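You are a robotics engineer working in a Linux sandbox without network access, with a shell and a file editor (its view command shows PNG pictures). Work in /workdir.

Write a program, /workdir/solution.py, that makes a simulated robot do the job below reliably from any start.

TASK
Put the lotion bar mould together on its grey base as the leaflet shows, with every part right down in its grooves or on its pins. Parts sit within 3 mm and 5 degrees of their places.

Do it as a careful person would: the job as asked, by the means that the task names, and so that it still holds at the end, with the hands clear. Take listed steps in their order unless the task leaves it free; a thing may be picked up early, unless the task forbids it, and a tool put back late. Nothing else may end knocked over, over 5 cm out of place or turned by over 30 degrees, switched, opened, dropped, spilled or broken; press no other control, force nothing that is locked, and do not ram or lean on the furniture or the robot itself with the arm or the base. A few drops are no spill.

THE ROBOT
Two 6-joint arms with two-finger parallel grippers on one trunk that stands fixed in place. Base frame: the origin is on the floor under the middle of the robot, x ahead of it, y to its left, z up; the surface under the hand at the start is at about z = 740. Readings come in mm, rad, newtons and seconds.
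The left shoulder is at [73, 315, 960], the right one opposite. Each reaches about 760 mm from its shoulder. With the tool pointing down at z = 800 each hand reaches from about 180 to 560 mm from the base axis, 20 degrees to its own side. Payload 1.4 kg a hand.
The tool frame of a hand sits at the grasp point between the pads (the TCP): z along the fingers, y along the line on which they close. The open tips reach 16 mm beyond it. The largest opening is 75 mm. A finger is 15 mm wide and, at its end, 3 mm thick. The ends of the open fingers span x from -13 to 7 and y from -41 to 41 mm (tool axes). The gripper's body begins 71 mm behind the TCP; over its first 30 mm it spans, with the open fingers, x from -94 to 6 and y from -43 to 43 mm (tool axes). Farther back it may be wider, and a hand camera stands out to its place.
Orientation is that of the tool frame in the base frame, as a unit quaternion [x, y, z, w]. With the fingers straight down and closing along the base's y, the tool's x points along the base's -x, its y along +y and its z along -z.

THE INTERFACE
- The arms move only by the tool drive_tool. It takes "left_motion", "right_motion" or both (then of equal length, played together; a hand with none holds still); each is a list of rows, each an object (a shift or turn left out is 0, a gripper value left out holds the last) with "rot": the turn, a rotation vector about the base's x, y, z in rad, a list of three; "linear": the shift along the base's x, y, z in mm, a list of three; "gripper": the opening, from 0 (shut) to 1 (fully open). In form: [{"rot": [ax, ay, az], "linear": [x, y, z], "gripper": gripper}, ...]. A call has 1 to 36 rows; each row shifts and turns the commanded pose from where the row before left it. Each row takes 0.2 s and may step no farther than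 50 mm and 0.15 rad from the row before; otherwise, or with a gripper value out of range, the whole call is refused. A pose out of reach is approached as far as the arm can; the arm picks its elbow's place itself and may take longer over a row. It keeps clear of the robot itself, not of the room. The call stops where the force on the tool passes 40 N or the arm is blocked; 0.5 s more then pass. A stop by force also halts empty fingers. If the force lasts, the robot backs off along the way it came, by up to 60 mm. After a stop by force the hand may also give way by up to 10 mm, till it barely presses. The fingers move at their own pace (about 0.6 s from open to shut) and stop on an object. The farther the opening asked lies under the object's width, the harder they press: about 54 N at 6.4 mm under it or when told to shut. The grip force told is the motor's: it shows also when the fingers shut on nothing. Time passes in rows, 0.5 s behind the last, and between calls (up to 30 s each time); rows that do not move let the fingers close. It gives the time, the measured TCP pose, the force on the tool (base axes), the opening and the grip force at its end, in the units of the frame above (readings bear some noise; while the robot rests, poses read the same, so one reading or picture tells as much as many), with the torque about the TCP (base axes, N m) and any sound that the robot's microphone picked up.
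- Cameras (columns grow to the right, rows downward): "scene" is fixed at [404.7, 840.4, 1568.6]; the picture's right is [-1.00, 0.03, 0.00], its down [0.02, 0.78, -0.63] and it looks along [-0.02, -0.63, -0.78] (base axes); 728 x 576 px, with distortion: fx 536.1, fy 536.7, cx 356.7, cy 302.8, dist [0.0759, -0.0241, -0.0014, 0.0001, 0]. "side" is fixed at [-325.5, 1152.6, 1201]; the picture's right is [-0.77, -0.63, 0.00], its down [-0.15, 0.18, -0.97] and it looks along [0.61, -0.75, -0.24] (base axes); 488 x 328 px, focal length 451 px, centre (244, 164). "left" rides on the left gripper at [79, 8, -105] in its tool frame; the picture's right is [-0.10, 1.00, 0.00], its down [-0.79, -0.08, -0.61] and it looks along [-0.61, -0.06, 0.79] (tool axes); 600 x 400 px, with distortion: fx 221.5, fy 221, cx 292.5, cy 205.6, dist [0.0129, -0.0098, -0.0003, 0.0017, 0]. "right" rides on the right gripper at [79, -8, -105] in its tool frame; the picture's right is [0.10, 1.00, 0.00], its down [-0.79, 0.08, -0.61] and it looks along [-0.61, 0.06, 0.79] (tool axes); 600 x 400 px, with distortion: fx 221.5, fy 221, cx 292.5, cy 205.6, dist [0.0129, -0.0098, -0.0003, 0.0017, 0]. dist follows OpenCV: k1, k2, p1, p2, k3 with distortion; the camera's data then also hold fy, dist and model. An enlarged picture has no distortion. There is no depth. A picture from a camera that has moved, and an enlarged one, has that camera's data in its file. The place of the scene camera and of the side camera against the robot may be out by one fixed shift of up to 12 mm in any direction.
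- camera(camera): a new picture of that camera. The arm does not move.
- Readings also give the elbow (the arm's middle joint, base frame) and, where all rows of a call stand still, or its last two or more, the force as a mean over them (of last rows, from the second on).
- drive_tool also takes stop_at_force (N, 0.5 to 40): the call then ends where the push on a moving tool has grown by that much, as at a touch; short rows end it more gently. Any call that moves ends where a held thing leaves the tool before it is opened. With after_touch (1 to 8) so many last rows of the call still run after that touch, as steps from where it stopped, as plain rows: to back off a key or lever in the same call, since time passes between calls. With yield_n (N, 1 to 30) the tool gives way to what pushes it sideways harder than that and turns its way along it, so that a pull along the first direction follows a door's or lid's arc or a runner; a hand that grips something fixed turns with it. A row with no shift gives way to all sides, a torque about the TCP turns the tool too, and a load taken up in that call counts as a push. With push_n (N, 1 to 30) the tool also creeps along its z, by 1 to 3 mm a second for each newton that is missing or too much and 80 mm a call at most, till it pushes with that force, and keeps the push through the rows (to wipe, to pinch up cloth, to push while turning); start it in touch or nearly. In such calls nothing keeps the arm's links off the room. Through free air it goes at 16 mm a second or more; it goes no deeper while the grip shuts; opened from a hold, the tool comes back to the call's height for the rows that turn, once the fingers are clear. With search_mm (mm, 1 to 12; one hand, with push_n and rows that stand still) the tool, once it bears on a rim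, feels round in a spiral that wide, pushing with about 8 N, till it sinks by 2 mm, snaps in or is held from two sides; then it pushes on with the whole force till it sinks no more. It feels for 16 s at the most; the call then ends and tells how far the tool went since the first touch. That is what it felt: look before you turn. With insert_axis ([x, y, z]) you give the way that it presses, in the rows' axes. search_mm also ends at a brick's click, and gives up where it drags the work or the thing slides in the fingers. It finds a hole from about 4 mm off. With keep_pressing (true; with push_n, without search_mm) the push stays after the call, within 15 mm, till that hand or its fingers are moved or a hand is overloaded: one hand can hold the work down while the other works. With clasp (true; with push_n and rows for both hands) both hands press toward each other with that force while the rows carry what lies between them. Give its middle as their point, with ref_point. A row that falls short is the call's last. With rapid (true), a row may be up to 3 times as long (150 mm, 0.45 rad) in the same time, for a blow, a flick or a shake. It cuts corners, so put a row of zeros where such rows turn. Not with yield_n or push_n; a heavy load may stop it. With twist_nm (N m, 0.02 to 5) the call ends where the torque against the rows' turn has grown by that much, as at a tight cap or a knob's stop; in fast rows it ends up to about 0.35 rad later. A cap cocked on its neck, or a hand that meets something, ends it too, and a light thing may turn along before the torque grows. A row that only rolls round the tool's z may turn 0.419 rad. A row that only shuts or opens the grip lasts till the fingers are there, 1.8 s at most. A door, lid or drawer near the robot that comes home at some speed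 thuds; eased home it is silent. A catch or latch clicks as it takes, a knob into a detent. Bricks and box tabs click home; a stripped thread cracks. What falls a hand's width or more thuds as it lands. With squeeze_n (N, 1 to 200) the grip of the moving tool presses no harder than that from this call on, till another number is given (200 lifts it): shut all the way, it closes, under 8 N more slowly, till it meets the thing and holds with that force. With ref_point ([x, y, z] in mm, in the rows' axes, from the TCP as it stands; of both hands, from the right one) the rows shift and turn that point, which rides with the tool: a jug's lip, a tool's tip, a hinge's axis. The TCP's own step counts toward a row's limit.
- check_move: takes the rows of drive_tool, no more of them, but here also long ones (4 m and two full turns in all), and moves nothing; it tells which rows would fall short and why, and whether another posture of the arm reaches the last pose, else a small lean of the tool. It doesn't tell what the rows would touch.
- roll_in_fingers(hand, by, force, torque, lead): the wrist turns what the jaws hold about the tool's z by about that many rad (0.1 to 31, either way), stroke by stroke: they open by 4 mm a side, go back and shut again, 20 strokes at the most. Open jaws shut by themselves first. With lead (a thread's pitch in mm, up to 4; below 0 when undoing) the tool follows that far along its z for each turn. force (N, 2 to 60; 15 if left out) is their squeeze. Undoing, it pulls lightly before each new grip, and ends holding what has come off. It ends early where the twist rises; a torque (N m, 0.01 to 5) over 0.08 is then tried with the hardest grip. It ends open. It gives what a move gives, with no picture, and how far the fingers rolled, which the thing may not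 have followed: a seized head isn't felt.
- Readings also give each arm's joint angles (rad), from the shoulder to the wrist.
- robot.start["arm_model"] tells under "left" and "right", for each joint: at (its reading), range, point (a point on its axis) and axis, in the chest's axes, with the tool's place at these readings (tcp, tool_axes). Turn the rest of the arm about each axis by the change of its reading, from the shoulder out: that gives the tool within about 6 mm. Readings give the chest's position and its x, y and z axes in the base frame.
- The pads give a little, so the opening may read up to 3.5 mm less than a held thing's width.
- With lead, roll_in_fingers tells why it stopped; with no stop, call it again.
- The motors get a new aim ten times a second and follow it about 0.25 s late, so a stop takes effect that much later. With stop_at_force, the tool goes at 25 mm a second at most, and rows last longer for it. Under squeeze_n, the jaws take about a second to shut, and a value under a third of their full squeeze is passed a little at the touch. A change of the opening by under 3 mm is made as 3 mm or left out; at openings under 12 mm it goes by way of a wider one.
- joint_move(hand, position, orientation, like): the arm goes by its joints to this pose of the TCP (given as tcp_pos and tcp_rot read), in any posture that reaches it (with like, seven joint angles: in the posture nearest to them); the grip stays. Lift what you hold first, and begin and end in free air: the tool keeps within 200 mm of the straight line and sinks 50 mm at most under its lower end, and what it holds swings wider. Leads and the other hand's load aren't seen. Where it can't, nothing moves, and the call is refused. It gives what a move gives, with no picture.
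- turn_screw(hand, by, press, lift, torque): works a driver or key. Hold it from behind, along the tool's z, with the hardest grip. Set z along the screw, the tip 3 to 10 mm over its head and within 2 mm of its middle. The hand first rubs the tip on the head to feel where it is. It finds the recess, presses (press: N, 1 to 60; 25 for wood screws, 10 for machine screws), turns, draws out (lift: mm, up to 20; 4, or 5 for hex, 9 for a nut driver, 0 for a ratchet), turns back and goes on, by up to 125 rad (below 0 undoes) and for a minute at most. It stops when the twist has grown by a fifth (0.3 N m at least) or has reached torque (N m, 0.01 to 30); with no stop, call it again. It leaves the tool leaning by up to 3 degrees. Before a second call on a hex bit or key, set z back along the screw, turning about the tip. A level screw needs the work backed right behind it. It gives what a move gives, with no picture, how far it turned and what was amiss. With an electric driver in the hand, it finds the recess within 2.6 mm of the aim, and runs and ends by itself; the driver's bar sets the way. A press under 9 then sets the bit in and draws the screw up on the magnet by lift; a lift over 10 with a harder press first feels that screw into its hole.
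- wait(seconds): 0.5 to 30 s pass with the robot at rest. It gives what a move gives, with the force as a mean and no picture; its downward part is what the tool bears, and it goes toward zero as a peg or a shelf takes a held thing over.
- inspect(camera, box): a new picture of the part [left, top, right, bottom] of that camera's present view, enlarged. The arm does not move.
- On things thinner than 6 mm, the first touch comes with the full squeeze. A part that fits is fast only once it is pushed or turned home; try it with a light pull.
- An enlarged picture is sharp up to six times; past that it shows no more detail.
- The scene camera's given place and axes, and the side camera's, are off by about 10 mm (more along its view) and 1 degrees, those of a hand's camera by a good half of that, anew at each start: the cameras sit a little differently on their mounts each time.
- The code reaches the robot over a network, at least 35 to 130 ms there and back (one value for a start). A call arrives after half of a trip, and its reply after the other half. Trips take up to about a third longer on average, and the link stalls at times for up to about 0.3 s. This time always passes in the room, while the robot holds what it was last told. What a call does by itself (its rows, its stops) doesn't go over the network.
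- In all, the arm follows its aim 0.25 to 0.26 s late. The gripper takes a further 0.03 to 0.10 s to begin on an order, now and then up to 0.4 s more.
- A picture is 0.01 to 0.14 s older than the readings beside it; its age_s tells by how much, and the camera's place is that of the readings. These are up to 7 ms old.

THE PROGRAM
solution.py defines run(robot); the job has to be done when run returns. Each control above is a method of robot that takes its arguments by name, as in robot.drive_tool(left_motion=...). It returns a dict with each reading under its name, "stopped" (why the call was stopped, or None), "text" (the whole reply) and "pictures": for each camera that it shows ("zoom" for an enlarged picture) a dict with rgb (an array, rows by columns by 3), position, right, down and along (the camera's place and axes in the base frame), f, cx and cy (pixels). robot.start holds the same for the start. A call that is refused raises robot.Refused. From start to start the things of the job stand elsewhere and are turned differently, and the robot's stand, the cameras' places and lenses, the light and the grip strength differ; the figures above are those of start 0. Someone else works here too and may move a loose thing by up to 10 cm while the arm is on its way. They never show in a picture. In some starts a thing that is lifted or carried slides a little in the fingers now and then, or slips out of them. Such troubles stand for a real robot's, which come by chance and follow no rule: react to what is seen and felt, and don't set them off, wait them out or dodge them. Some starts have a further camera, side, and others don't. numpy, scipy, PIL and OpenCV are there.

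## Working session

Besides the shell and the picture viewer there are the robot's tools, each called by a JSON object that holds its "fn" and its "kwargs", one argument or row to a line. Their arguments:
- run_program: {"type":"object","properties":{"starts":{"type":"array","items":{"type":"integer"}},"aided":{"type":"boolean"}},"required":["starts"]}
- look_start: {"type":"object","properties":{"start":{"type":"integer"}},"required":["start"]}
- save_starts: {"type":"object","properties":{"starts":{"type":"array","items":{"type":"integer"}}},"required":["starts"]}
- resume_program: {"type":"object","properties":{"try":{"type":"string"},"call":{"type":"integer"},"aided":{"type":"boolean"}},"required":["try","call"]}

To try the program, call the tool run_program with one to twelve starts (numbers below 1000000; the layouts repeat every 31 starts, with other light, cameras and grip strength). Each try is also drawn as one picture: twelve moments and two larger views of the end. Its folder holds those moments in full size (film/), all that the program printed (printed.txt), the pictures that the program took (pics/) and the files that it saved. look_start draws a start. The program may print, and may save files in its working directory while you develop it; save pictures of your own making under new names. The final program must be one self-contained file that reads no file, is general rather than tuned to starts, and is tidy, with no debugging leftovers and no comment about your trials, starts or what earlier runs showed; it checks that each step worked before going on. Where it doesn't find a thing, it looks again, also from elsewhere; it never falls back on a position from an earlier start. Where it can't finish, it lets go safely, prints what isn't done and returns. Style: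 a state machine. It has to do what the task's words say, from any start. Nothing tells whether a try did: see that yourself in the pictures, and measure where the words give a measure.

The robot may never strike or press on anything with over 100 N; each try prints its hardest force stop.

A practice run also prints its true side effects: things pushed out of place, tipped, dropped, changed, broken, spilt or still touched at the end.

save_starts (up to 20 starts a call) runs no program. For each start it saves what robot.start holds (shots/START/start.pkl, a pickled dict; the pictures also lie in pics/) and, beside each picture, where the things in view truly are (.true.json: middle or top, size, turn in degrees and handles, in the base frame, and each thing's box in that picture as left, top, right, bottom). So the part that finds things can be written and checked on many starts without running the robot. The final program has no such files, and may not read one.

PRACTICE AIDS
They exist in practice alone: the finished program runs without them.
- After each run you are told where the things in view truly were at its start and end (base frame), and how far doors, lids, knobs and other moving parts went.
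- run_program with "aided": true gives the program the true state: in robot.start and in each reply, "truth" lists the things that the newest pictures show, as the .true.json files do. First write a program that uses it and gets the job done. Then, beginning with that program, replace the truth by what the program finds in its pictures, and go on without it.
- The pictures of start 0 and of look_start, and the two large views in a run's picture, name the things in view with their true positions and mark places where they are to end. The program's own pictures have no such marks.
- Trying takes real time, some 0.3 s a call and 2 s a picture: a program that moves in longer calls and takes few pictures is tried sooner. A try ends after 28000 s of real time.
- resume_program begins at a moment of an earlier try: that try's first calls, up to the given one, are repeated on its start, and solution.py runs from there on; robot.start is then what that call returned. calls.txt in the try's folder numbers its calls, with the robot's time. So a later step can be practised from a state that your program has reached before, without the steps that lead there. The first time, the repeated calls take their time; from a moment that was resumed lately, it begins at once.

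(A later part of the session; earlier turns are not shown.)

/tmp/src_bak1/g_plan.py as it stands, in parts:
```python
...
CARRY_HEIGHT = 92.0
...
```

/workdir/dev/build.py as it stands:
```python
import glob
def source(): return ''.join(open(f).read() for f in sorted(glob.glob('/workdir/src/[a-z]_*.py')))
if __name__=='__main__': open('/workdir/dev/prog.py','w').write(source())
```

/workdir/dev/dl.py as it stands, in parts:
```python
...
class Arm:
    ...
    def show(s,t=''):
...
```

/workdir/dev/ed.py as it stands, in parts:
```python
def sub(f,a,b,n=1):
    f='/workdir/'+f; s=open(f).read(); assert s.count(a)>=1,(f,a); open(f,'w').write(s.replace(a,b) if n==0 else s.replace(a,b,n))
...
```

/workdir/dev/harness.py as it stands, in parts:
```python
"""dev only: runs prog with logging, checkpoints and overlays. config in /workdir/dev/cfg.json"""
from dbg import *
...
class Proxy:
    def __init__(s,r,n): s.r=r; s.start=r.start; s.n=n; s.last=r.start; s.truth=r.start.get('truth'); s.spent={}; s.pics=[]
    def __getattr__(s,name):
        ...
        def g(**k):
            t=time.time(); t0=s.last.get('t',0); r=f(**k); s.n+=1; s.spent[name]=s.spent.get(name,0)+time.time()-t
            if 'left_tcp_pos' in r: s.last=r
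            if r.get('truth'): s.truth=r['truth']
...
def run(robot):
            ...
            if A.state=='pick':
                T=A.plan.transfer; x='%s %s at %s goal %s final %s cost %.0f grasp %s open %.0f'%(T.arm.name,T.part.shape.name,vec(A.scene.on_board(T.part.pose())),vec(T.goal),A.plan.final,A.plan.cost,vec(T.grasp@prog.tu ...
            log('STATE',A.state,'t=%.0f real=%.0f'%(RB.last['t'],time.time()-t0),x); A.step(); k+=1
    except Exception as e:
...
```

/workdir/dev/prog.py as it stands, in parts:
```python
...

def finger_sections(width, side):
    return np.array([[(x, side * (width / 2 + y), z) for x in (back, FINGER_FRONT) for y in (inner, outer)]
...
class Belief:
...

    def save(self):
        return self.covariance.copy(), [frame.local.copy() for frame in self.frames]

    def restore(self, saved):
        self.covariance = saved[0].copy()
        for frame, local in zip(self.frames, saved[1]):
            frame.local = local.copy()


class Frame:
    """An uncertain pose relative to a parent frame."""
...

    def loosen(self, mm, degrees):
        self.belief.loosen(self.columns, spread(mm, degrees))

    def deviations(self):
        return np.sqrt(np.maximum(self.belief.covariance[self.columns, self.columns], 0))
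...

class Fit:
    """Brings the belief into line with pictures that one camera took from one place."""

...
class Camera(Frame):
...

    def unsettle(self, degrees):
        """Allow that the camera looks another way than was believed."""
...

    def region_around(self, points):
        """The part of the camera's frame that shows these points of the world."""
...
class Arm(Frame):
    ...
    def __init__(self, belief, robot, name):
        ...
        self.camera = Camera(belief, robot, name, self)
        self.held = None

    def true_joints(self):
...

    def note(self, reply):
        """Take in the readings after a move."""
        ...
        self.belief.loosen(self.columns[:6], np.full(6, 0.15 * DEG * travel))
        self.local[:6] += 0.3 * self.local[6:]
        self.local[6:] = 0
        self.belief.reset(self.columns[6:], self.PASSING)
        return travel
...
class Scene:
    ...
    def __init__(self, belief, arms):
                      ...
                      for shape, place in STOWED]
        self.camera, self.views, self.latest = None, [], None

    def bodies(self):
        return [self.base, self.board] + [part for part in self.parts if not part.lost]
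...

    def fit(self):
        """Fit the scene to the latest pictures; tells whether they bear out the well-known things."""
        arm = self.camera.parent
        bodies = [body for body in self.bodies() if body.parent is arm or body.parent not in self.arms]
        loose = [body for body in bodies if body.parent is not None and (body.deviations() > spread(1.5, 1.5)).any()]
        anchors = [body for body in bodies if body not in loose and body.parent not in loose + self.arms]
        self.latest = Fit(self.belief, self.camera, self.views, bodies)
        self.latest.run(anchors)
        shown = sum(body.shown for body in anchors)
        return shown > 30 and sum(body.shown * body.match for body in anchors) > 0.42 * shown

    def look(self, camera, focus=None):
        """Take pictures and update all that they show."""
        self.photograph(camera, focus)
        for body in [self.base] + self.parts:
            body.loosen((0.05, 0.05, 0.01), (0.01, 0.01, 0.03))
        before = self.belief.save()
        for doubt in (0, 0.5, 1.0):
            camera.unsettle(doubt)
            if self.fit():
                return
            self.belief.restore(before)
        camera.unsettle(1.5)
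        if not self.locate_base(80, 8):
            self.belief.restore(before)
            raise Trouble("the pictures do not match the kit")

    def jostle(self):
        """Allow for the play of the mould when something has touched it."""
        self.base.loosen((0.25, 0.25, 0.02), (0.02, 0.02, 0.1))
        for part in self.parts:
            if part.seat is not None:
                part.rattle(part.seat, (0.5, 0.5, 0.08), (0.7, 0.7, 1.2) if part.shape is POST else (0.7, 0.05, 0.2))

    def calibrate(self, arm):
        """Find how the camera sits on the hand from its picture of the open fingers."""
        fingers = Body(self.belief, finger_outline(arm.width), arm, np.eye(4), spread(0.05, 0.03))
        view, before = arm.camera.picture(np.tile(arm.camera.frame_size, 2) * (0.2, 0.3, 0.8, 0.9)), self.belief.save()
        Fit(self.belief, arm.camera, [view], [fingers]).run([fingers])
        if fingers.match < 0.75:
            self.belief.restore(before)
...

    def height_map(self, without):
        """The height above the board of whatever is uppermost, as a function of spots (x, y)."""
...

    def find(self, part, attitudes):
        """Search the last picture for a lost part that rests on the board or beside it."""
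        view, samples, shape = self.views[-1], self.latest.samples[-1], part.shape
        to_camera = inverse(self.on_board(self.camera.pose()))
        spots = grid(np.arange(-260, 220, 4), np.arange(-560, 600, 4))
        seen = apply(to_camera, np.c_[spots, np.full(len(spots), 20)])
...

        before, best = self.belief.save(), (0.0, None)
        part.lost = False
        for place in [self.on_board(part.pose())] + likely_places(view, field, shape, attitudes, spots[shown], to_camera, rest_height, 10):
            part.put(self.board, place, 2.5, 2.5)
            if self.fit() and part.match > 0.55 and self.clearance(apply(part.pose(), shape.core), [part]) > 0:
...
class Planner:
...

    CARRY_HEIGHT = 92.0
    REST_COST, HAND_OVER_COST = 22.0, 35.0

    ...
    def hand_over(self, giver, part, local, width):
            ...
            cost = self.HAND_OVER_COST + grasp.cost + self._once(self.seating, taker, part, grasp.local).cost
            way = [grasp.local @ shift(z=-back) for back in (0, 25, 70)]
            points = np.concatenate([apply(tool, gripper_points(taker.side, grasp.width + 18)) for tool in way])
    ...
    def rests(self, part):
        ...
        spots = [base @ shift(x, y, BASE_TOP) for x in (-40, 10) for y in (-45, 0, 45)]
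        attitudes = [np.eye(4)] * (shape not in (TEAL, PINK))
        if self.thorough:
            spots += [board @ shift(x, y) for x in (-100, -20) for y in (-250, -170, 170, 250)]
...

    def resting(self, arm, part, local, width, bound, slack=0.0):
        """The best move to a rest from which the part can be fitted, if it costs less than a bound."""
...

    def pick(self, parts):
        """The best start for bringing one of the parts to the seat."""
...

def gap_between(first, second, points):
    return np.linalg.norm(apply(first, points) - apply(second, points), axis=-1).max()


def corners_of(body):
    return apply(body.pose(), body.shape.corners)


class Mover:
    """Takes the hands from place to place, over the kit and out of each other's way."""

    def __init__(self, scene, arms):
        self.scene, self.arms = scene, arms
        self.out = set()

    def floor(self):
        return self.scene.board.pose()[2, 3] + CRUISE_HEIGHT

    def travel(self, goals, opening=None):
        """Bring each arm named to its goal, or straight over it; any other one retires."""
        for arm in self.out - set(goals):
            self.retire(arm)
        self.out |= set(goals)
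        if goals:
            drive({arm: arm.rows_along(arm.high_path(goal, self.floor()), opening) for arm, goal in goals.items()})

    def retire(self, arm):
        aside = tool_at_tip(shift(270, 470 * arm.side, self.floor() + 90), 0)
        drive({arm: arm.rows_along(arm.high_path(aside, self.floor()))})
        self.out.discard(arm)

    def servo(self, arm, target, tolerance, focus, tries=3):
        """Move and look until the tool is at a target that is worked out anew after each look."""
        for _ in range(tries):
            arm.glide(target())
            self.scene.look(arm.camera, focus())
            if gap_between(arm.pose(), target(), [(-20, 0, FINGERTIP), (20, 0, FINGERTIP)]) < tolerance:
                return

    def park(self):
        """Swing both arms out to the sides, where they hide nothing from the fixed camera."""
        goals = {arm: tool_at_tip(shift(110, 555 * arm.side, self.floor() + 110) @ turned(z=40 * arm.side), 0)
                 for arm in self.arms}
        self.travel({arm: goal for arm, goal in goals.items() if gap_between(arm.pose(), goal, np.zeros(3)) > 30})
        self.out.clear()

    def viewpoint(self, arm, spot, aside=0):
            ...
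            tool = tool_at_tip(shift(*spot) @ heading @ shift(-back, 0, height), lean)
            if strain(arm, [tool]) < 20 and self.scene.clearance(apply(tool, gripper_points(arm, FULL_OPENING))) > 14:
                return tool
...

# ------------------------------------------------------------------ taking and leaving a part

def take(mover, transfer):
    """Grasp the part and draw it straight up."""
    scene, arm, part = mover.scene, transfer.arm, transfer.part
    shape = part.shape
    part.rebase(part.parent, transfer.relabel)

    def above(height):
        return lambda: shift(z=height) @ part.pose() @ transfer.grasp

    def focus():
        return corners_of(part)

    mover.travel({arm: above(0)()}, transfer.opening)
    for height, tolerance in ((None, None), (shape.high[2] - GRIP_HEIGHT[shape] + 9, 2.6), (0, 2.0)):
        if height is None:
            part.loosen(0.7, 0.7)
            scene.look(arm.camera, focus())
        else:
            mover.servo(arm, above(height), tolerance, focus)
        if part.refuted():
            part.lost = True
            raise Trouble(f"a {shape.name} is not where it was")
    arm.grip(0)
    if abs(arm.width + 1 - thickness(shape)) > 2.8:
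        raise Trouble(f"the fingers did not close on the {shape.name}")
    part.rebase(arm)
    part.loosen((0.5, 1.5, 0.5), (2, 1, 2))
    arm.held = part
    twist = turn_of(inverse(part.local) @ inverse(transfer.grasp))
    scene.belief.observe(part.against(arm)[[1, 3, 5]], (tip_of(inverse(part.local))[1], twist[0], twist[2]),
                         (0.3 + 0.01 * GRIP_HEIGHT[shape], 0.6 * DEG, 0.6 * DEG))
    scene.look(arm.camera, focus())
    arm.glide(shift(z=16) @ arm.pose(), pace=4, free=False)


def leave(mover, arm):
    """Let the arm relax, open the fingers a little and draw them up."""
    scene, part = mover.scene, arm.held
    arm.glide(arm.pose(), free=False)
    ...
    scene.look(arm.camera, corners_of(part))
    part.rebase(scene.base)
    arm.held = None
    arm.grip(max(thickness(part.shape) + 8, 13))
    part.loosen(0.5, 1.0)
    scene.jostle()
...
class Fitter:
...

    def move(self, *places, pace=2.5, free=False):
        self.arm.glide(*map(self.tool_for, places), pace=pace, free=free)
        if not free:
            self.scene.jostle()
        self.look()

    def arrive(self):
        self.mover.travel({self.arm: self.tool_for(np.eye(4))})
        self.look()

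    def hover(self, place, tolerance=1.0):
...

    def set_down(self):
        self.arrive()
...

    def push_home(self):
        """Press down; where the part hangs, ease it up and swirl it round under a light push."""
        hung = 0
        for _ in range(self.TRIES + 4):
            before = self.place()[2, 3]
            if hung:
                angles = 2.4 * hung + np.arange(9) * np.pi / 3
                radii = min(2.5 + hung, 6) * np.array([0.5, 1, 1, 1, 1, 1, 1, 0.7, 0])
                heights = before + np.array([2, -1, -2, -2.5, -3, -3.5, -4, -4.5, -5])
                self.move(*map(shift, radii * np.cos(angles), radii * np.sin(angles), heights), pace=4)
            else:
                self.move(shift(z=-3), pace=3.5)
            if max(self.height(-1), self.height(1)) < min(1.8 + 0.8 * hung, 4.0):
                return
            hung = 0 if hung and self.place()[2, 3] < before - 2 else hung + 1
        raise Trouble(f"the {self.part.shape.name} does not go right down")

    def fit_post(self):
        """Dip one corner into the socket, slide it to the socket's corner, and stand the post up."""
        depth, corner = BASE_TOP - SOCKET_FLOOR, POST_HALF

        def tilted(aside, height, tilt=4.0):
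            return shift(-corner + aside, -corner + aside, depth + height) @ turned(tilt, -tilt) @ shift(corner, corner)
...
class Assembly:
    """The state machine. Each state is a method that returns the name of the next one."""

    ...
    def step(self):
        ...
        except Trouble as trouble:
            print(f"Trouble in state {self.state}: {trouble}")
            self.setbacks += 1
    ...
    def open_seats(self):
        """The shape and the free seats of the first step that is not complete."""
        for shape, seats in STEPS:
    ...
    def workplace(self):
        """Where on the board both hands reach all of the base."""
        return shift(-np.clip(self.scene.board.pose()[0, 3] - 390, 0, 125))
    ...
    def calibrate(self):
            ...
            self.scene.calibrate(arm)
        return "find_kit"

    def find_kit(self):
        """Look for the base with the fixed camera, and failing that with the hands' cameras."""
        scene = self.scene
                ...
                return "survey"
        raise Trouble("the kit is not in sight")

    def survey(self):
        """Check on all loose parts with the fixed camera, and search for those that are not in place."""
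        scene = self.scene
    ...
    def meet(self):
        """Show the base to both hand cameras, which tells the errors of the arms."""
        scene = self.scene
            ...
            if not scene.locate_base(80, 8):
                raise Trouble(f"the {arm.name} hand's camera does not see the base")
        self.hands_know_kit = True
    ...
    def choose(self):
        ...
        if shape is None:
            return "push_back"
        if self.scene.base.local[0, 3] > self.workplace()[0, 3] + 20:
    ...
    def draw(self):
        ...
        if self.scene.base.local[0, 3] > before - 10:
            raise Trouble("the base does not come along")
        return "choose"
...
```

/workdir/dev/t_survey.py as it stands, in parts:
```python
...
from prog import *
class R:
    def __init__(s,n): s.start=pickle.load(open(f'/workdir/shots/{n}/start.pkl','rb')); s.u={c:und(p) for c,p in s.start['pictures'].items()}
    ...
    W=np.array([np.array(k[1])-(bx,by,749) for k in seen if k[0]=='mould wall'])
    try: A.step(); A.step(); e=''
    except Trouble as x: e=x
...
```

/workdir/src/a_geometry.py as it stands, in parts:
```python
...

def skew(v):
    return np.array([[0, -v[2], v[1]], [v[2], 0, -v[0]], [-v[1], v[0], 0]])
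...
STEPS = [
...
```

```bash
cd /workdir; cat > /tmp/e2.py <<'E'
import sys; sys.path.insert(0,'/workdir/dev')
from ed import *
# ---- filter
between('src/d_filter.py','    def save(self):','class Frame:','''    def save(self):
        return self.covariance.copy(), [dict(vars(frame)) for frame in self.frames]

    def restore(self, saved):
        self.covariance = saved[0].copy()
        for frame, state in zip(self.frames, saved[1]):
            vars(frame).update(state)


''')
between('src/d_filter.py','    def loosen(self, mm, degrees):','    def deviations','''    def loosen(self, mm, degrees, axes=np.eye(4)):
        """Allow for a move along and about some axes, given in the frame's own."""
        root = adjoint(axes) * spread(mm, degrees)
        self.belief.covariance[np.ix_(self.columns, self.columns)] += root @ root.T

''')
sub('src/d_filter.py','''class Fit:
''','''def agreement(bodies):
    """How many edge points of some bodies were in view, and the share of them that was borne out."""
    shown = sum(body.shown for body in bodies)
    return shown, sum(body.shown * body.match for body in bodies) / max(shown, 1e-9)


class Fit:
''')
# ---- arm
sub('src/e_arm.py','''        self.local[:6] += 0.3 * self.local[6:]
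        self.local[6:] = 0
''','''        self.local = np.r_[self.local[:6] + 0.3 * self.local[6:], np.zeros(6)]
''')
between('src/e_arm.py','    def unsettle','    def region_around','')
sub('src/e_arm.py','''        self.held = None
''','''        self.held, self.grasp = None, None
''')
sub('src/e_arm.py','''    def note(self, reply):''','''    def feels(self, width):
        """Whether the fingers have stopped on something of this width."""
        return max(0.45 * width, width - 4.5) < self.width < width + 2

    def note(self, reply):''')
sub('src/c_vision.py','''def finger_sections''','''PAD = shift(z=8)


def finger_sections''')
sub('src/c_vision.py',''')])


PAD = shift(z=8)
''',''')])
PAD = shift(z=8)
''')
sub('src/a_geometry.py','''def skew(v):''','''def gap_between(first, second, points):
    """How far apart two poses put some points, at the most."""
    return np.linalg.norm(apply(first, points) - apply(second, points), axis=-1).max()


def skew(v):''')
# ---- scene
between('src/f_scene.py','    def fit(self):','    def jostle','''    def fit(self):
        """Fit the scene to the latest pictures; tells whether they bear it out."""
        bodies = self.bodies()
        loose = [body for body in bodies if body.parent is not None and (body.deviations() > spread(1.5, 1.5)).any()]
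        anchors = [body for body in bodies if body not in loose and body.parent not in loose + self.arms]
        self.latest = Fit(self.belief, self.camera, self.views, bodies)
        self.latest.run(anchors)
        return any(shown > 30 and match > least
                   for (shown, match), least in ((agreement(anchors), 0.42), (agreement(bodies), 0.55)))

    def unsettle(self, amount):
        """Allow that a hand's camera looks another way than was believed, or else that the board has moved."""
        if self.camera.parent:
            self.belief.loosen(self.camera.parent.columns[6:], np.full(6, amount * DEG))
        else:
            self.board.loosen((5 * amount, 5 * amount, 0), (0, 0, 0.6 * amount))

    def look(self, camera, focus=None):
        """Take pictures and update all that they show."""
        self.photograph(camera, focus)
        for body in [self.base] + self.parts:
            body.loosen((0.05, 0.05, 0.01), (0.01, 0.01, 0.03))
        held = camera.parent and camera.parent.held
        if held:
            held.loosen((0.06, 0.03, 0.06), (0.05, 0.1, 0.05))
        before = self.belief.save()
        for amount in (0, 0.5, 1.0, 2.0):
            self.unsettle(amount)
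            if self.fit():
                break
            self.belief.restore(before)
        else:
            raise Trouble("the pictures do not match the kit")
        if held:
            self.follow(held)
        shown, match = agreement([self.base] + [part for part in self.parts if part.seat is not None])
        if shown > 120 and match < 0.22:
            raise Trouble("the base is not where it was")
        self.in_doubt |= any(part.shown > 80 and part.match < 0.22 for part in self.bodies()[2:])

    def follow(self, part):
        """Take it that a held part has slid or swung between the pads, if the pictures then fit better."""
        start, place = self.belief.save(), part.local
        best, to_beat = start, part.match + 0.08
        for slide, swing in ((0, 0), (5, 0), (10, 0), (4, 9), (4, -9), (4, 19), (4, -19), (4, 31), (4, -31)):
            part.local = PAD @ shift(z=slide) @ turned(y=swing) @ inverse(PAD) @ place
            part.loosen((3, 0.2, 3.5), (0.4, 5, 0.4), inverse(part.local) @ PAD)
            if self.fit() and part.match > to_beat and gap_between(place, part.local, part.shape.corners) > 1.5:
                best, to_beat = self.belief.save(), part.match
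            self.belief.restore(start)
            if to_beat > 0.64:
                break
        self.belief.restore(best)

''')
sub('src/f_scene.py','''        self.camera, self.views, self.latest = None, [], None
''','''        self.camera, self.views, self.latest = None, [], None
        self.in_doubt = False
''')
sub('src/f_scene.py','''        before, best = self.belief.save(), (0.0, None)
        part.lost = False
''','''        part.lost = False
        before, best = self.belief.save(), (0.0, None)
''')
# ---- planner
between('src/g_plan.py','    def resting','    def pick(self','''    def landings(self, arm, part, local, width, slack=0.0):
        """The moves that bring a held part to a rest, each with that rest."""
        to_base = inverse(self.scene.base.pose())
        for place, relabel in itertools.product(self._once(self.rests, part), part.shape.symmetries):
            cost = self.REST_COST + self.holding(arm, part, place @ relabel @ local, width + 8, 0.2, slack)
            yield Move(cost, "set_down", to_base @ place @ relabel), place

    def resting(self, arm, part, local, width, bound, slack=0.0):
        """The best move to a rest from which the part can be fitted, if it costs less than a bound."""
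        options, best = [], Move(np.inf)
        for move, place in self.landings(arm, part, local, width, slack):
            flat = not stands(part.shape, place)
            if flat or part.shape not in (TEAL, PINK):
                options.append((move.cost + self.HAND_OVER_COST * flat, move, place))
        for least, move, place in sorted(options, key=lambda option: option[0]):
            if least >= min(bound, best.cost - 8):
                break
            best = cheapest(best, move._replace(cost=move.cost + self._once(self.direct, part, place).cost))
        return best

    def anywhere(self, arm, part, local, width):
        """The easiest move to a rest, whatever may come after."""
        return cheapest(Move(np.inf), *(move for move, _ in self.landings(arm, part, local, width, 1.0)))

''')
sub('src/g_plan.py','''        attitudes = [np.eye(4)] * (shape not in (TEAL, PINK))
''','''        attitudes = [np.eye(4)]
''')
# ---- skills
between('src/h_skills.py','def gap_between','def corners_of','')
between('src/h_skills.py','class Mover','    def park','''class Mover:
    """Takes the hands from place to place, over the kit and out of each other's way."""

    def __init__(self, scene):
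        self.scene, self.arms = scene, scene.arms
        self.out = set()

    def floor(self):
        return self.scene.board.pose()[2, 3] + CRUISE_HEIGHT

    def travel(self, goals, opening=None, staying=()):
        """Bring each arm named to its goal, or straight over it; any other one retires."""
        for arm in self.out - set(goals) - set(staying):
            self.retire(arm)
        self.out |= set(goals)
        if goals:
            drive({arm: arm.rows_along(arm.high_path(goal, self.floor()), opening) for arm, goal in goals.items()})

    def retire(self, arm):
        aside = tool_at_tip(shift(270, 470 * arm.side, self.floor() + 90), 0)
        drive({arm: arm.rows_along(arm.high_path(aside, self.floor()))})
        self.out.discard(arm)

    def servo(self, arm, target, tolerance, part):
        """Move and look at a part until the tool is at a target that is worked out anew after each look."""
        for _ in range(3):
            arm.glide(target())
            self.watch(arm, part)
            if gap_between(arm.pose(), target(), [(-20, 0, FINGERTIP), (20, 0, FINGERTIP)]) < tolerance:
                return

    def watch(self, arm, part):
        self.scene.look(arm.camera, corners_of(part))
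        if part.refuted():
            part.lost = not isinstance(part.parent, Arm)
            raise Trouble(f"the {part.shape.name} is not where it was")

''')
sub('src/h_skills.py','gripper_points(arm, FULL_OPENING)','gripper_points(arm.side, FULL_OPENING)')
between('src/h_skills.py','# ------------------------------------------------------------------ taking and leaving','    def move(self, *places','''# ------------------------------------------------------------------ taking and leaving a part

def drawn_back(tool, distance):
    return shift(*distance * retreat(tool)) @ tool


def close_on(scene, arm, part, grasp, approach):
    """Shut the fingers; from then on the part lies flat against the pads, midway between them."""
    arm.grip(0)
    if not arm.feels(grasp.width):
        raise Trouble(f"the fingers did not close on the {part.shape.name}")
    part.rebase(arm)
    part.local = inverse(grasp.local) @ approach @ part.local
    part.loosen((0.5, 1.5, 0.5), (2, 1, 2), inverse(part.local) @ PAD)
    arm.held, arm.grasp = part, grasp
    flush = part.local @ grasp.local
    rows = adjoint(inverse(PAD)) @ arm.against(part)
    scene.belief.observe(rows[[1, 3, 5]], (apply(flush, PAD[:3, 3])[1], *turn_of(flush)[[0, 2]]),
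                         (0.5, 0.6 * DEG, 0.6 * DEG))


def take(mover, pick):
    """Grasp the part and draw it straight up. On a thin part the fingertips first feel for the ground."""
    arm, part, grasp = pick.arm, pick.part, pick.grasp

    def above(height):
        return lambda: drawn_back(part.pose() @ pick.approach, height)

    mover.travel({arm: above(grasp.depth + 40)()}, pick.opening)
    part.loosen(0.7, 0.7)
    mover.watch(arm, part)
    mover.servo(arm, above(grasp.depth + 9), 2.6, part)
    mover.servo(arm, above(0), 2.0, part)
    if grasp.depth < 10:
        arm.glide(above(-2.5)(), pace=1.5, free=False)
    close_on(mover.scene, arm, part, grasp, pick.approach)
    mover.watch(arm, part)
    arm.glide(shift(z=16) @ arm.pose(), pace=4, free=False)


def let_go(scene, arm, parent):
    """Open the fingers just enough to free the part."""
    arm.held.rebase(parent)
    arm.held = None
    arm.grip(max(arm.grasp.width + 8, 13))


def leave(mover, arm):
    """Let the arm relax, open the fingers a little and draw them up."""
    scene, part = mover.scene, arm.held
    arm.glide(arm.pose(), free=False)
    scene.jostle()
    scene.look(arm.camera, corners_of(part))
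    let_go(scene, arm, scene.base)
    part.loosen((0.5, 0.5, 3.0 if part.shape is BAR else 0.8), 1.0)
    scene.jostle()
    scene.look(arm.camera, corners_of(part))
    arm.glide(drawn_back(arm.pose(), arm.grasp.depth + 12))
    part.loosen(0.5, 1.0)
    mover.watch(arm, part)


def set_down(mover, arm, goal):
    """Lower the held part on to a rest, given in the base's frame."""
    part = arm.held

    def above(height):
        return lambda: shift(z=height) @ mover.scene.base.pose() @ goal @ inverse(part.local)

    mover.travel({arm: above(0)()})
    mover.scene.look(arm.camera, corners_of(part))
    mover.servo(arm, above(8), 2.5, part)
    arm.glide(above(-2)(), pace=2.5, free=False)


def hand_over(mover, giver, offer, grasp):
    """Hold the part out in the air, and take it from there with the other hand."""
    scene, part, taker = mover.scene, giver.held, mover.scene.other(giver)

    def behind(distance):
        return lambda: part.pose() @ grasp.local @ shift(z=-distance)

    mover.travel({giver: offer})
    mover.watch(giver, part)
    mover.travel({taker: behind(Planner.RUN_UP)()}, grasp.width + 18, staying=[giver])
    scene.look(taker.camera, corners_of(part))
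    for distance, tolerance in ((grasp.depth + 12, 3.0), (0, 2.5)):
        mover.servo(taker, behind(distance), tolerance, part)
    close_on(scene, taker, part, grasp, grasp.local)
    giver.held = None
    giver.grip(giver.grasp.width + 14)
    part.loosen(1.0, 1.5)
    giver.glide(giver.pose() @ shift(z=-giver.grasp.depth - 45), pace=6)
    mover.watch(taker, part)


# ------------------------------------------------------------------ fitting a part

class Fitter:
    """Brings the held part to a goal in the base's frame, looking after every move."""

    TRIES = 10

    def __init__(self, mover, arm, goal):
        self.mover, self.scene, self.arm, self.goal = mover, mover.scene, arm, goal
        self.part = arm.held

    def place(self):
        """Where the part is, in the frame of its goal."""
        return inverse(self.scene.base.pose() @ self.goal) @ self.part.pose()

    def tool_for(self, place):
        return self.scene.base.pose() @ self.goal @ place @ inverse(self.part.local)

''')
sub('src/h_skills.py','''            self.scene.jostle()
        self.look()
''','''            self.scene.jostle()
        self.mover.watch(self.arm, self.part)
''')
sub('src/h_skills.py','''(np.eye(4))})
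        self.look()
''','''(np.eye(4))})
        self.mover.watch(self.arm, self.part)
''')
between('src/h_skills.py','    def set_down(self):','    def height','')
between('src/h_skills.py','    def push_home','    def fit_post','''    def push_home(self):
        """Press down; where the part hangs, ease it up and swirl it round under a light push.

        Fingertips that reach below a bar stop short on the wall, and the bar drops the rest of the way.
        """
        overhang = tip_of(inverse(self.part.local))[2] - 3.5
        floor, hung = max(0.0, -overhang), 0
        for _ in range(self.TRIES + 4):
            before = self.place()[2, 3]
            if hung:
                angles = 2.4 * hung + np.arange(9) * np.pi / 3
                radii = min(2.5 + hung, 6) * np.array([0.5, 1, 1, 1, 1, 1, 1, 0.7, 0])
                heights = before + np.array([2, -1, -2, -2.5, -3, -3.5, -4, -4.5, -5])
                self.move(*map(shift, radii * np.cos(angles), radii * np.sin(angles), heights), pace=4)
            else:
                self.move(shift(z=0.6 * floor - 3), pace=3.5)
            if max(self.height(-1), self.height(1)) < max(floor + 1, min(1.8 + 0.8 * hung, 4.0)):
                return
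            hung = 0 if hung and self.place()[2, 3] < before - 2 else hung + 1
        raise Trouble(f"the {self.part.shape.name} does not go right down")

''')
sub('src/h_skills.py','''def let_go(scene, arm, parent):
    """Open the fingers just enough to free the part."""
    arm.held.rebase(parent)
    arm.held = None
    arm.grip(max(arm.grasp.width + 8, 13))


''','')
sub('src/h_skills.py','''    let_go(scene, arm, scene.base)
''','''    part.rebase(scene.base)
    arm.held = None
    arm.grip(max(arm.grasp.width + 8, 13))
''')
sub('src/g_plan.py','''    CARRY_HEIGHT = 92.0
''','''    CARRY_HEIGHT, RUN_UP = 92.0, 70.0
''')
sub('src/g_plan.py','for back in (0, 25, 70)]','for back in (0, 25, self.RUN_UP)]')
E
python3 /tmp/e2.py
cat > src/i_machine.py <<'E'


# ------------------------------------------------------------------ the job

class Assembly:
    """The state machine. Each state is a method that returns the name of the next one."""

    SETBACKS_PER_PART = 14
    SURVEY_SPOTS = ((0, 220), (0, 420), (0, -280), (-60, 0))

    def __init__(self, robot):
        belief = Belief()
        self.robot = robot
        self.arms = [Arm(belief, robot, name) for name in ("left", "right")]
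        self.overseer = Camera(belief, robot, "scene")
        self.scene = Scene(belief, self.arms)
        self.mover = Mover(self.scene)
        self.errand, self.move = None, None
        self.setbacks, self.most_seated = 0, 0
        self.kit_found = self.hands_know_kit = self.base_drawn = self.base_returned = False
        self.state = "calibrate"

    def step(self):
        try:
            self.state = getattr(self, self.state)()
        except (Trouble, self.robot.Refused, np.linalg.LinAlgError) as trouble:
            print(f"Trouble in state {self.state}: {trouble}")
            self.setbacks += 1
            if self.state == "give_up":
                self.state = "report"
            else:
                self.state = "recover" if self.setbacks <= self.SETBACKS_PER_PART else "give_up"

    # -------------------------------------------------------------- how the job stands

    def seated(self, shape=None):
        return [part for part in self.scene.parts if shape in (None, part.shape) and part.seat is not None]

    def lost(self):
        return [part for part in self.scene.parts if part.lost]

    def holder(self):
        return next((arm for arm in self.arms if arm.held), None)

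    def open_seats(self):
        """The shape and the free seats of the first step that is not complete."""
        for shape, seats in STEPS:
            free = [seat for seat in seats
                    if not any(np.allclose(seat[:3, 3], part.seat[:3, 3], atol=1) for part in self.seated(shape))]
            if free:
                return shape, free
        return None, []

    def take_stock(self):
        """Count those parts as seated, and only those, that are seen right down in a seat."""
        base = self.scene.base
        for part in self.scene.parts:
            if part.lost or part.parent in self.arms:
                part.seat = None
            elif part.seat is None:
                for seat, relabel in itertools.product(dict(STEPS)[part.shape], part.shape.symmetries):
                    place, corners = inverse(base.pose() @ seat) @ part.pose() @ relabel, part.shape.corners
                    if (abs(apply(place, corners) - corners) < (5, 5, 2.2)).all():
                        part.rebase(base, relabel)
                        part.seat = seat
        if len(self.seated()) > self.most_seated:
            self.most_seated, self.setbacks = len(self.seated()), 0
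        if self.errand and self.errand.part.seat is not None:
            self.errand = None

    def workplace(self):
        """Where on the board both hands reach all of the base."""
        return shift(-np.clip(self.scene.board.pose()[0, 3] - 390, 0, 125))

    # -------------------------------------------------------------- finding things

    def calibrate(self):
        for arm in self.arms:
            self.scene.calibrate(arm)
        return "find_kit"

    def find_kit(self):
        """Look for the base with the fixed camera, and failing that with the hands' cameras."""
        scene = self.scene
        self.mover.park()
        for camera in [self.overseer] + [arm.camera for arm in self.arms if not arm.held]:
            if camera.parent:
                self.mover.travel({camera.parent: self.mover.viewpoint(camera.parent, (0, 0))})
            scene.photograph(camera)
            for moved in [scene.base, scene.board] if self.kit_found else [scene.board]:
                before = scene.belief.save()
                moved.loosen((100, 100, 0), (0, 0, 20))
                if scene.locate_base(140 if self.kit_found else 280, 44):
                    self.kit_found = True
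                    return "survey"
                scene.belief.restore(before)
        raise Trouble("the kit is not in sight")

    def survey(self):
        """Check on all loose parts with the fixed camera, and search for those that are not in place."""
        scene = self.scene
        self.mover.park()
        for spot in self.SURVEY_SPOTS:
            area = apply(scene.board.pose() @ shift(*spot), list(itertools.product((-170, 170), (-130, 130), (0, 50))))
            scene.look(self.overseer, area)
            for part in scene.parts:
                if part.parent not in self.arms and part.shown > 30 and abs(scene.on_board(part.pose())[1, 3] - spot[1]) < 130:
                    part.lost |= part.match < (0.75 if part.shape is WALL and part.seat is None else 0.25)
            for part in self.lost():
                scene.find(part)
        scene.in_doubt = False
        return "choose" if self.hands_know_kit else "meet"

    def meet(self):
        """Show the base to both hand cameras, which tells the errors of the arms."""
        scene = self.scene
        self.mover.travel({arm: self.mover.viewpoint(arm, (0, 80 * arm.side)) for arm in self.arms})
        for arm in self.arms:
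            scene.photograph(arm.camera)
            if not scene.locate_base(80, 8):
                raise Trouble(f"the {arm.name} hand's camera does not see the base")
        self.hands_know_kit = True
        return "choose"

    def search(self):
        """Look for a lost part from nearby, starting where it was last known."""
        scene, part = self.scene, self.lost()[0]
        last = apply(scene.on_board(part.pose()), part.shape.middle)[:2]
        spots = sorted(grid((-110, 60), range(-400, 501, 150)), key=lambda spot: np.linalg.norm(spot - last))
        for spot, aside in itertools.product([last] + spots, (-40, 40)):
            arms = sorted(self.arms, key=lambda arm: -arm.side * apply(scene.board.pose(), (*spot, 0))[1])
            tool = self.mover.viewpoint(arms[0], spot, aside)
            if tool is not None:
                self.mover.travel({arms[0]: tool}, FULL_OPENING)
                scene.look(arms[0].camera)
                if scene.find(part):
                    return "choose"
        raise Trouble(f"a {part.shape.name} is missing")

    # -------------------------------------------------------------- part after part

    def choose(self):
        """Decide what comes next. Of a step's seats the hardest is served first, while there is a choice of parts."""
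        self.take_stock()
        shape, seats = self.open_seats()
        if self.holder():
            return "route"
        if self.scene.in_doubt:
            return "survey"
        if self.lost():
            return "search"
        if shape is None:
            return "push_back" if self.base_drawn and not self.base_returned else "finish"
        if not self.seated() and self.scene.base.local[0, 3] > self.workplace()[0, 3] + 20:
            return "draw"
        parts, prefer = [part for part in self.scene.parts if part.shape is shape and part.seat is None], max
        if self.errand and self.errand.part in parts:
            parts, prefer = [self.errand.part], min
            if stands(shape, parts[0].pose()):
                seats = [self.errand.seat]
        for thorough in (False, True):
            picks = [Planner(self.scene, seat, thorough).pick(parts) for seat in seats]
            picks = [pick for pick in picks if pick.cost < np.inf]
            if picks:
                self.errand = prefer(picks, key=lambda pick: pick.cost)
                return "pick"
        raise Trouble(f"no hand can bring a {shape.name} to its place")

    def draw(self):
        before = self.scene.base.local[0, 3]
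        self.base_drawn = True
        draw_base(self.mover, self.workplace())
        if self.scene.base.local[0, 3] > before - 10:
            raise Trouble("the base does not come along")
        return "choose"

    def pick(self):
        self.setbacks += 1
        take(self.mover, self.errand)
        return "route"

    def route(self):
        """Decide where the held part goes, from how it has come to lie in the fingers."""
        arm = self.holder()
        hold = arm, arm.held, inverse(arm.held.local), arm.grasp.width
        self.move = Move(np.inf)
        for thorough in (False, True):
            planner = Planner(self.scene, self.errand.seat, thorough)
            if self.move.cost == np.inf and not arm.held.refuted():
                self.move = planner.onward(*hold)
        if self.move.cost == np.inf:
            self.move = planner.anywhere(*hold)
        if self.move.cost == np.inf:
            raise Trouble(f"there is no place for the {arm.held.shape.name}")
        return self.move.state

    def fit(self):
        arm = self.holder()
        shape = arm.held.shape
        arm.held.rebase(arm, self.move.relabel)
        fitter = Fitter(self.mover, arm, self.move.goal)
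        if shape is POST:
            fitter.fit_post()
        else:
            fitter.fit_between(self.seated(POST if shape in (WALL, BAR) else WALL))
        return "release"

    def set_down(self):
        set_down(self.mover, self.holder(), self.move.goal)
        return "release"

    def hand_over(self):
        hand_over(self.mover, self.holder(), self.move.goal, self.move.grasp)
        return "route"

    def release(self):
        leave(self.mover, self.holder())
        return "choose"

    def push_back(self):
        self.base_returned = True
        return_base(self.mover)
        return "survey"

    # -------------------------------------------------------------- troubles, and the end

    def recover(self):
        """Feel whether a part is still held, free both hands, and look the whole kit over again."""
        scene = self.scene
        for arm in self.arms:
            if arm.held:
                arm.grip(0)
                if not arm.feels(arm.grasp.width):
                    arm.held.rebase(scene.board)
                    arm.held.lost, arm.held = True, None
            elif arm.opening == 0 and arm.width > 1.5:
                arm.grip(min(arm.width + 10, FULL_OPENING))
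            if tip_of(arm.pose())[2] < self.mover.floor() - 30:
                arm.glide(drawn_back(arm.pose(), 25), free=False)
        scene.jostle()
        return "survey" if self.kit_found and self.setbacks % 3 else "find_kit"

    def give_up(self):
        """Put down whatever is still held."""
        arm = self.holder()
        if arm:
            move = Planner(self.scene, None, True).anywhere(arm, arm.held, inverse(arm.held.local), arm.grasp.width)
            if move.cost < np.inf:
                set_down(self.mover, arm, move.goal)
            leave(self.mover, arm)
        self.mover.park()
        return "report"

    def finish(self):
        self.mover.park()
        return "report"

    def report(self):
        for shape, seats in STEPS:
            if len(self.seated(shape)) < len(seats):
                print(f"Not done: {len(seats) - len(self.seated(shape))} of {len(seats)} {shape.name}s are not in place.")
        if len(self.seated()) == len(self.scene.parts):
            print("The mould is put together.")
        return None


def run(robot):
    assembly = Assembly(robot)
    while assembly.state:
        assembly.step()
E
python3 - <<'E'
import sys; sys.path.insert(0,'/workdir/dev')
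from ed import *
sub('src/f_scene.py','''    def find(self, part, attitudes):''','''    def find(self, part):''')
sub('src/f_scene.py','''        to_camera = inverse(self.on_board(self.camera.pose()))
        spots''','''        attitudes = [turned(z=a) for a in range(0, 180, 5)]
        to_camera = inverse(self.on_board(self.camera.pose()))
        spots''')
between('dev/harness.py',"                T=A.plan.transfer","            log('STATE'","""                T=A.errand; x='%s %s at %s seat %s cost %.0f approach %s open %.0f depth %.0f'%(T.arm.name,T.part.shape.name,vec(A.scene.on_board(T.part.pose())),vec(T.seat),T.cost,vec(T.approach@prog.turned(y=180)),T.opening,T.grasp.depth)
            if A.state in('set_down','hand_over'): x='%s cost %.0f'%(vec(A.move.goal),A.move.cost)
""")
sub('dev/harness.py',"s.r=r; s.start=r.start;","s.r=r; s.Refused=r.Refused; s.start=r.start;")
E
python3 dev/build.py; python3 -m pyflakes dev/prog.py 2>&1 | head; cat solution.py; cd dev; sed -i 's/^class R:/class R:\n    Refused=KeyError/' t_survey.py; python3 t_survey.py 3 24
```

```text
python3.13: No module named pyflakes
import sys; sys.path.insert(0,'/workdir/dev')
import harness
def run(robot): harness.run(robot)
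3 [-5. -7.  0.] walls [(2, 49), (2, 0), (0, 49), (0, 0)] lost []  t1
24 [ 9. -2. -0.] walls [(3, 0), (2, 0), (0, 49), (0, 0)] lost []  t1
```

```bash
cd /workdir/dev; sed -i 's/try: A.step(); A.step(); e/try: A.step(); A.step(); A.step(); e/' t_survey.py; (python3 t_survey.py $(seq 0 15) > /tmp/s0.txt 2>&1 &); python3 t_survey.py $(seq 16 30) > /tmp/s1.txt 2>&1; sleep 8; cat /tmp/s0.txt /tmp/s1.txt
```

```text
0 [-2. -3.  0.] walls [(3, 1), (2, 1), (1, 4), (0, 0)] lost []  t9
1 [14. -9. -0.] walls [(3, 0), (2, 0), (1, 0), (0, 0)] lost []  t1
2 [11.  4.  0.] walls [(3, 1), (2, 1), (1, 1), (0, 0)] lost []  t9
3 [-3. -9. -0.] walls [(3, 1), (0, 1), (2, 2), (1, 2)] lost ['lock bar']  t14
4 [3. 3. 1.] walls [(3, 0), (2, 1), (1, 0), (0, 0)] lost []  t4
5 [-4.  0. -0.] walls [(3, 1), (0, 0), (2, 0), (1, 1)] lost []  t9
6 [-4.  1.  0.] walls [(3, 3), (2, 1), (0, 1)] lost ['wall']  t15
16 [2. 8. 1.] walls [(3, 0), (2, 0), (1, 0), (0, 1)] lost []  t3
17 [ -2. -16.  -1.] walls [(3, 0), (2, 0), (0, 0)] lost ['wall']  t8
18 [-12.   3.   1.] walls [(2, 0), (3, 1), (0, 0)] lost ['wall']  t12
19 [ 12. -18.  -1.] walls [(3, 1), (2, 0), (1, 0), (0, 0)] lost []  t8
20 [1. 1. 1.] walls [(1, 1), (2, 0), (3, 1), (0, 1)] lost ['corner post']  t16
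21 [ 6. -1.  0.] walls [(3, 0), (2, 1), (1, 0), (0, 0)] lost []  t6
22 [  8. -11.  -2.] walls [(3, 1), (2, 0), (1, 1), (0, 0)] lost []  t5
Traceback (most recent call last):
  File "/workdir/dev/t_survey.py", line 19, in <module>
    try: A.step(); A.step(); A.step(); e=''
                   ~~~~~~^^
  File "/workdir/dev/prog.py", line 1807, in step
    self.state = getattr(self, self.state)()
                 ~~~~~~~~~~~~~~~~~~~~~~~~~^^
  File "/workdir/dev/prog.py", line 1870, in find_kit
    self.mover.travel({camera.parent: self.mover.viewpoint(camera.parent, (0, 0))})
    ~~~~~~~~~~~~~~~~~^^^^^^^^^^^^^^^^^^^^^^^^^^^^^^^^^^^^^^^^^^^^^^^^^^^^^^^^^^^^^^
  File "/workdir/dev/prog.py", line 1480, in travel
    drive({arm: arm.rows_along(arm.high_path(goal, self.floor()), opening) for arm, goal in goals.items()})
    ~~~~~^^^^^^^^^^^^^^^^^^^^^^^^^^^^^^^^^^^^^^^^^^^^^^^^^^^^^^^^^^^^^^^^^^^^^^^^^^^^^^^^^^^^^^^^^^^^^^^^^^
  File "/workdir/dev/prog.py", line 919, in drive
    reply = robot.drive_tool(**{arm.name + "_motion": (rows + [{"linear": [0, 0, 0]}] * length)[:length][first:first + 36]
            ^^^^^^^^^^^^^^^^
AttributeError: 'R' object has no attribute 'drive_tool'
```

```bash
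cd /workdir; python3 - <<'E'
import sys; sys.path.insert(0,'/workdir/dev')
from ed import *
sub('src/i_machine.py','scene.locate_base(140 if self.kit_found else 280, 44)','scene.locate_base(140 if self.kit_found else 280, 32)')
E
cat > dev/hook_drops.py <<'E'
# practice only: lets parts fall on purpose and records pictures of them for the finder
import random, os, pickle
rng=random.Random(int(abs(RB.start['left_tcp_pos'][0]*1000))); S=A.scene; os.makedirs('drops',exist_ok=True)
def advance(until):
    while A.state and not until(): log('STATE',A.state); A.step()
def dump(tag,part):
    pics=[dict(p,rgb=cv2.imencode('.png',np.ascontiguousarray(p['rgb']))[1]) for p in RB.pics[-len(S.views):]]
    H.P(open('drops/%04d_%s.pkl'%(RB.n,tag),'wb')).dump(dict(pics=pics,scene=S,part=part,truth=RB.truth))
def drop(pick):
    take(A.mover,pick); arm,part=pick.arm,pick.part
    goal=S.base.pose()@pick.seat@inverse(part.local)
    mv=Planner(S,pick.seat,False).seating(arm,part,inverse(part.local),1)
    if mv.cost<np.inf: goal=S.base.pose()@mv.goal@inverse(part.local@mv.relabel)
    path=arm.high_path(goal,A.mover.floor()); n=rng.randint(4,len(path)-1); rows=arm.rows_along(path[:n+1]); rows[-2]={**rows[-2],'gripper':(pick.grasp.width+6)/75}; arm.opening=pick.grasp.width+6
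    drive({arm:rows}); part.rebase(S.board); part.lost=True; arm.held=None
    log('DROP',part.shape.name,n,len(path),vec(part.local)); k=S.parts.index(part)
    A.mover.park(); spot=apply(part.local,part.shape.middle)[:2]
    S.look(A.overseer,apply(S.board.pose()@shift(*spot),list(itertools.product((-170,170),(-130,130),(0,50))))); dump('%02d_scene'%k,part)
    for aside in (-40,40):
        for a in sorted(A.arms,key=lambda a:-a.side*apply(S.board.pose(),(*spot,0))[1]):
            tool=A.mover.viewpoint(a,spot,aside)
            if tool is not None:
                A.mover.travel({a:tool},FULL_OPENING); S.look(a.camera,apply(S.board.pose()@shift(*spot),list(itertools.product((-120,120),(-120,120),(0,50))))); dump('%02d_%s'%(k,a.name),part); break
first=H.CFG.get('assemble',0)
advance(lambda:A.state=='pick' and len(A.seated())>=first)
todo=[p for p in S.parts if p.seat is None]; rng.shuffle(todo)
for part in todo[:H.CFG.get('drops',8)]:
    try:
        seats=list(dict(STEPS)[part.shape]); rng.shuffle(seats)
        for seat in seats:
            pick=Planner(S,seat,False).direct(part,part.pose())
            if pick.cost<np.inf: drop(pick); break
    except Trouble as e:
        log('TROUBLE',e)
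        for arm in A.arms:
            if arm.held: arm.held.rebase(S.board); arm.held.lost=True; arm.held=None
            arm.grip(40)
A.state=None
E
echo '{"hook":"/workdir/dev/hook_drops.py","assemble":0,"drops":8}' > dev/cfg.json; python3 dev/build.py
```

```text
(no output)
```

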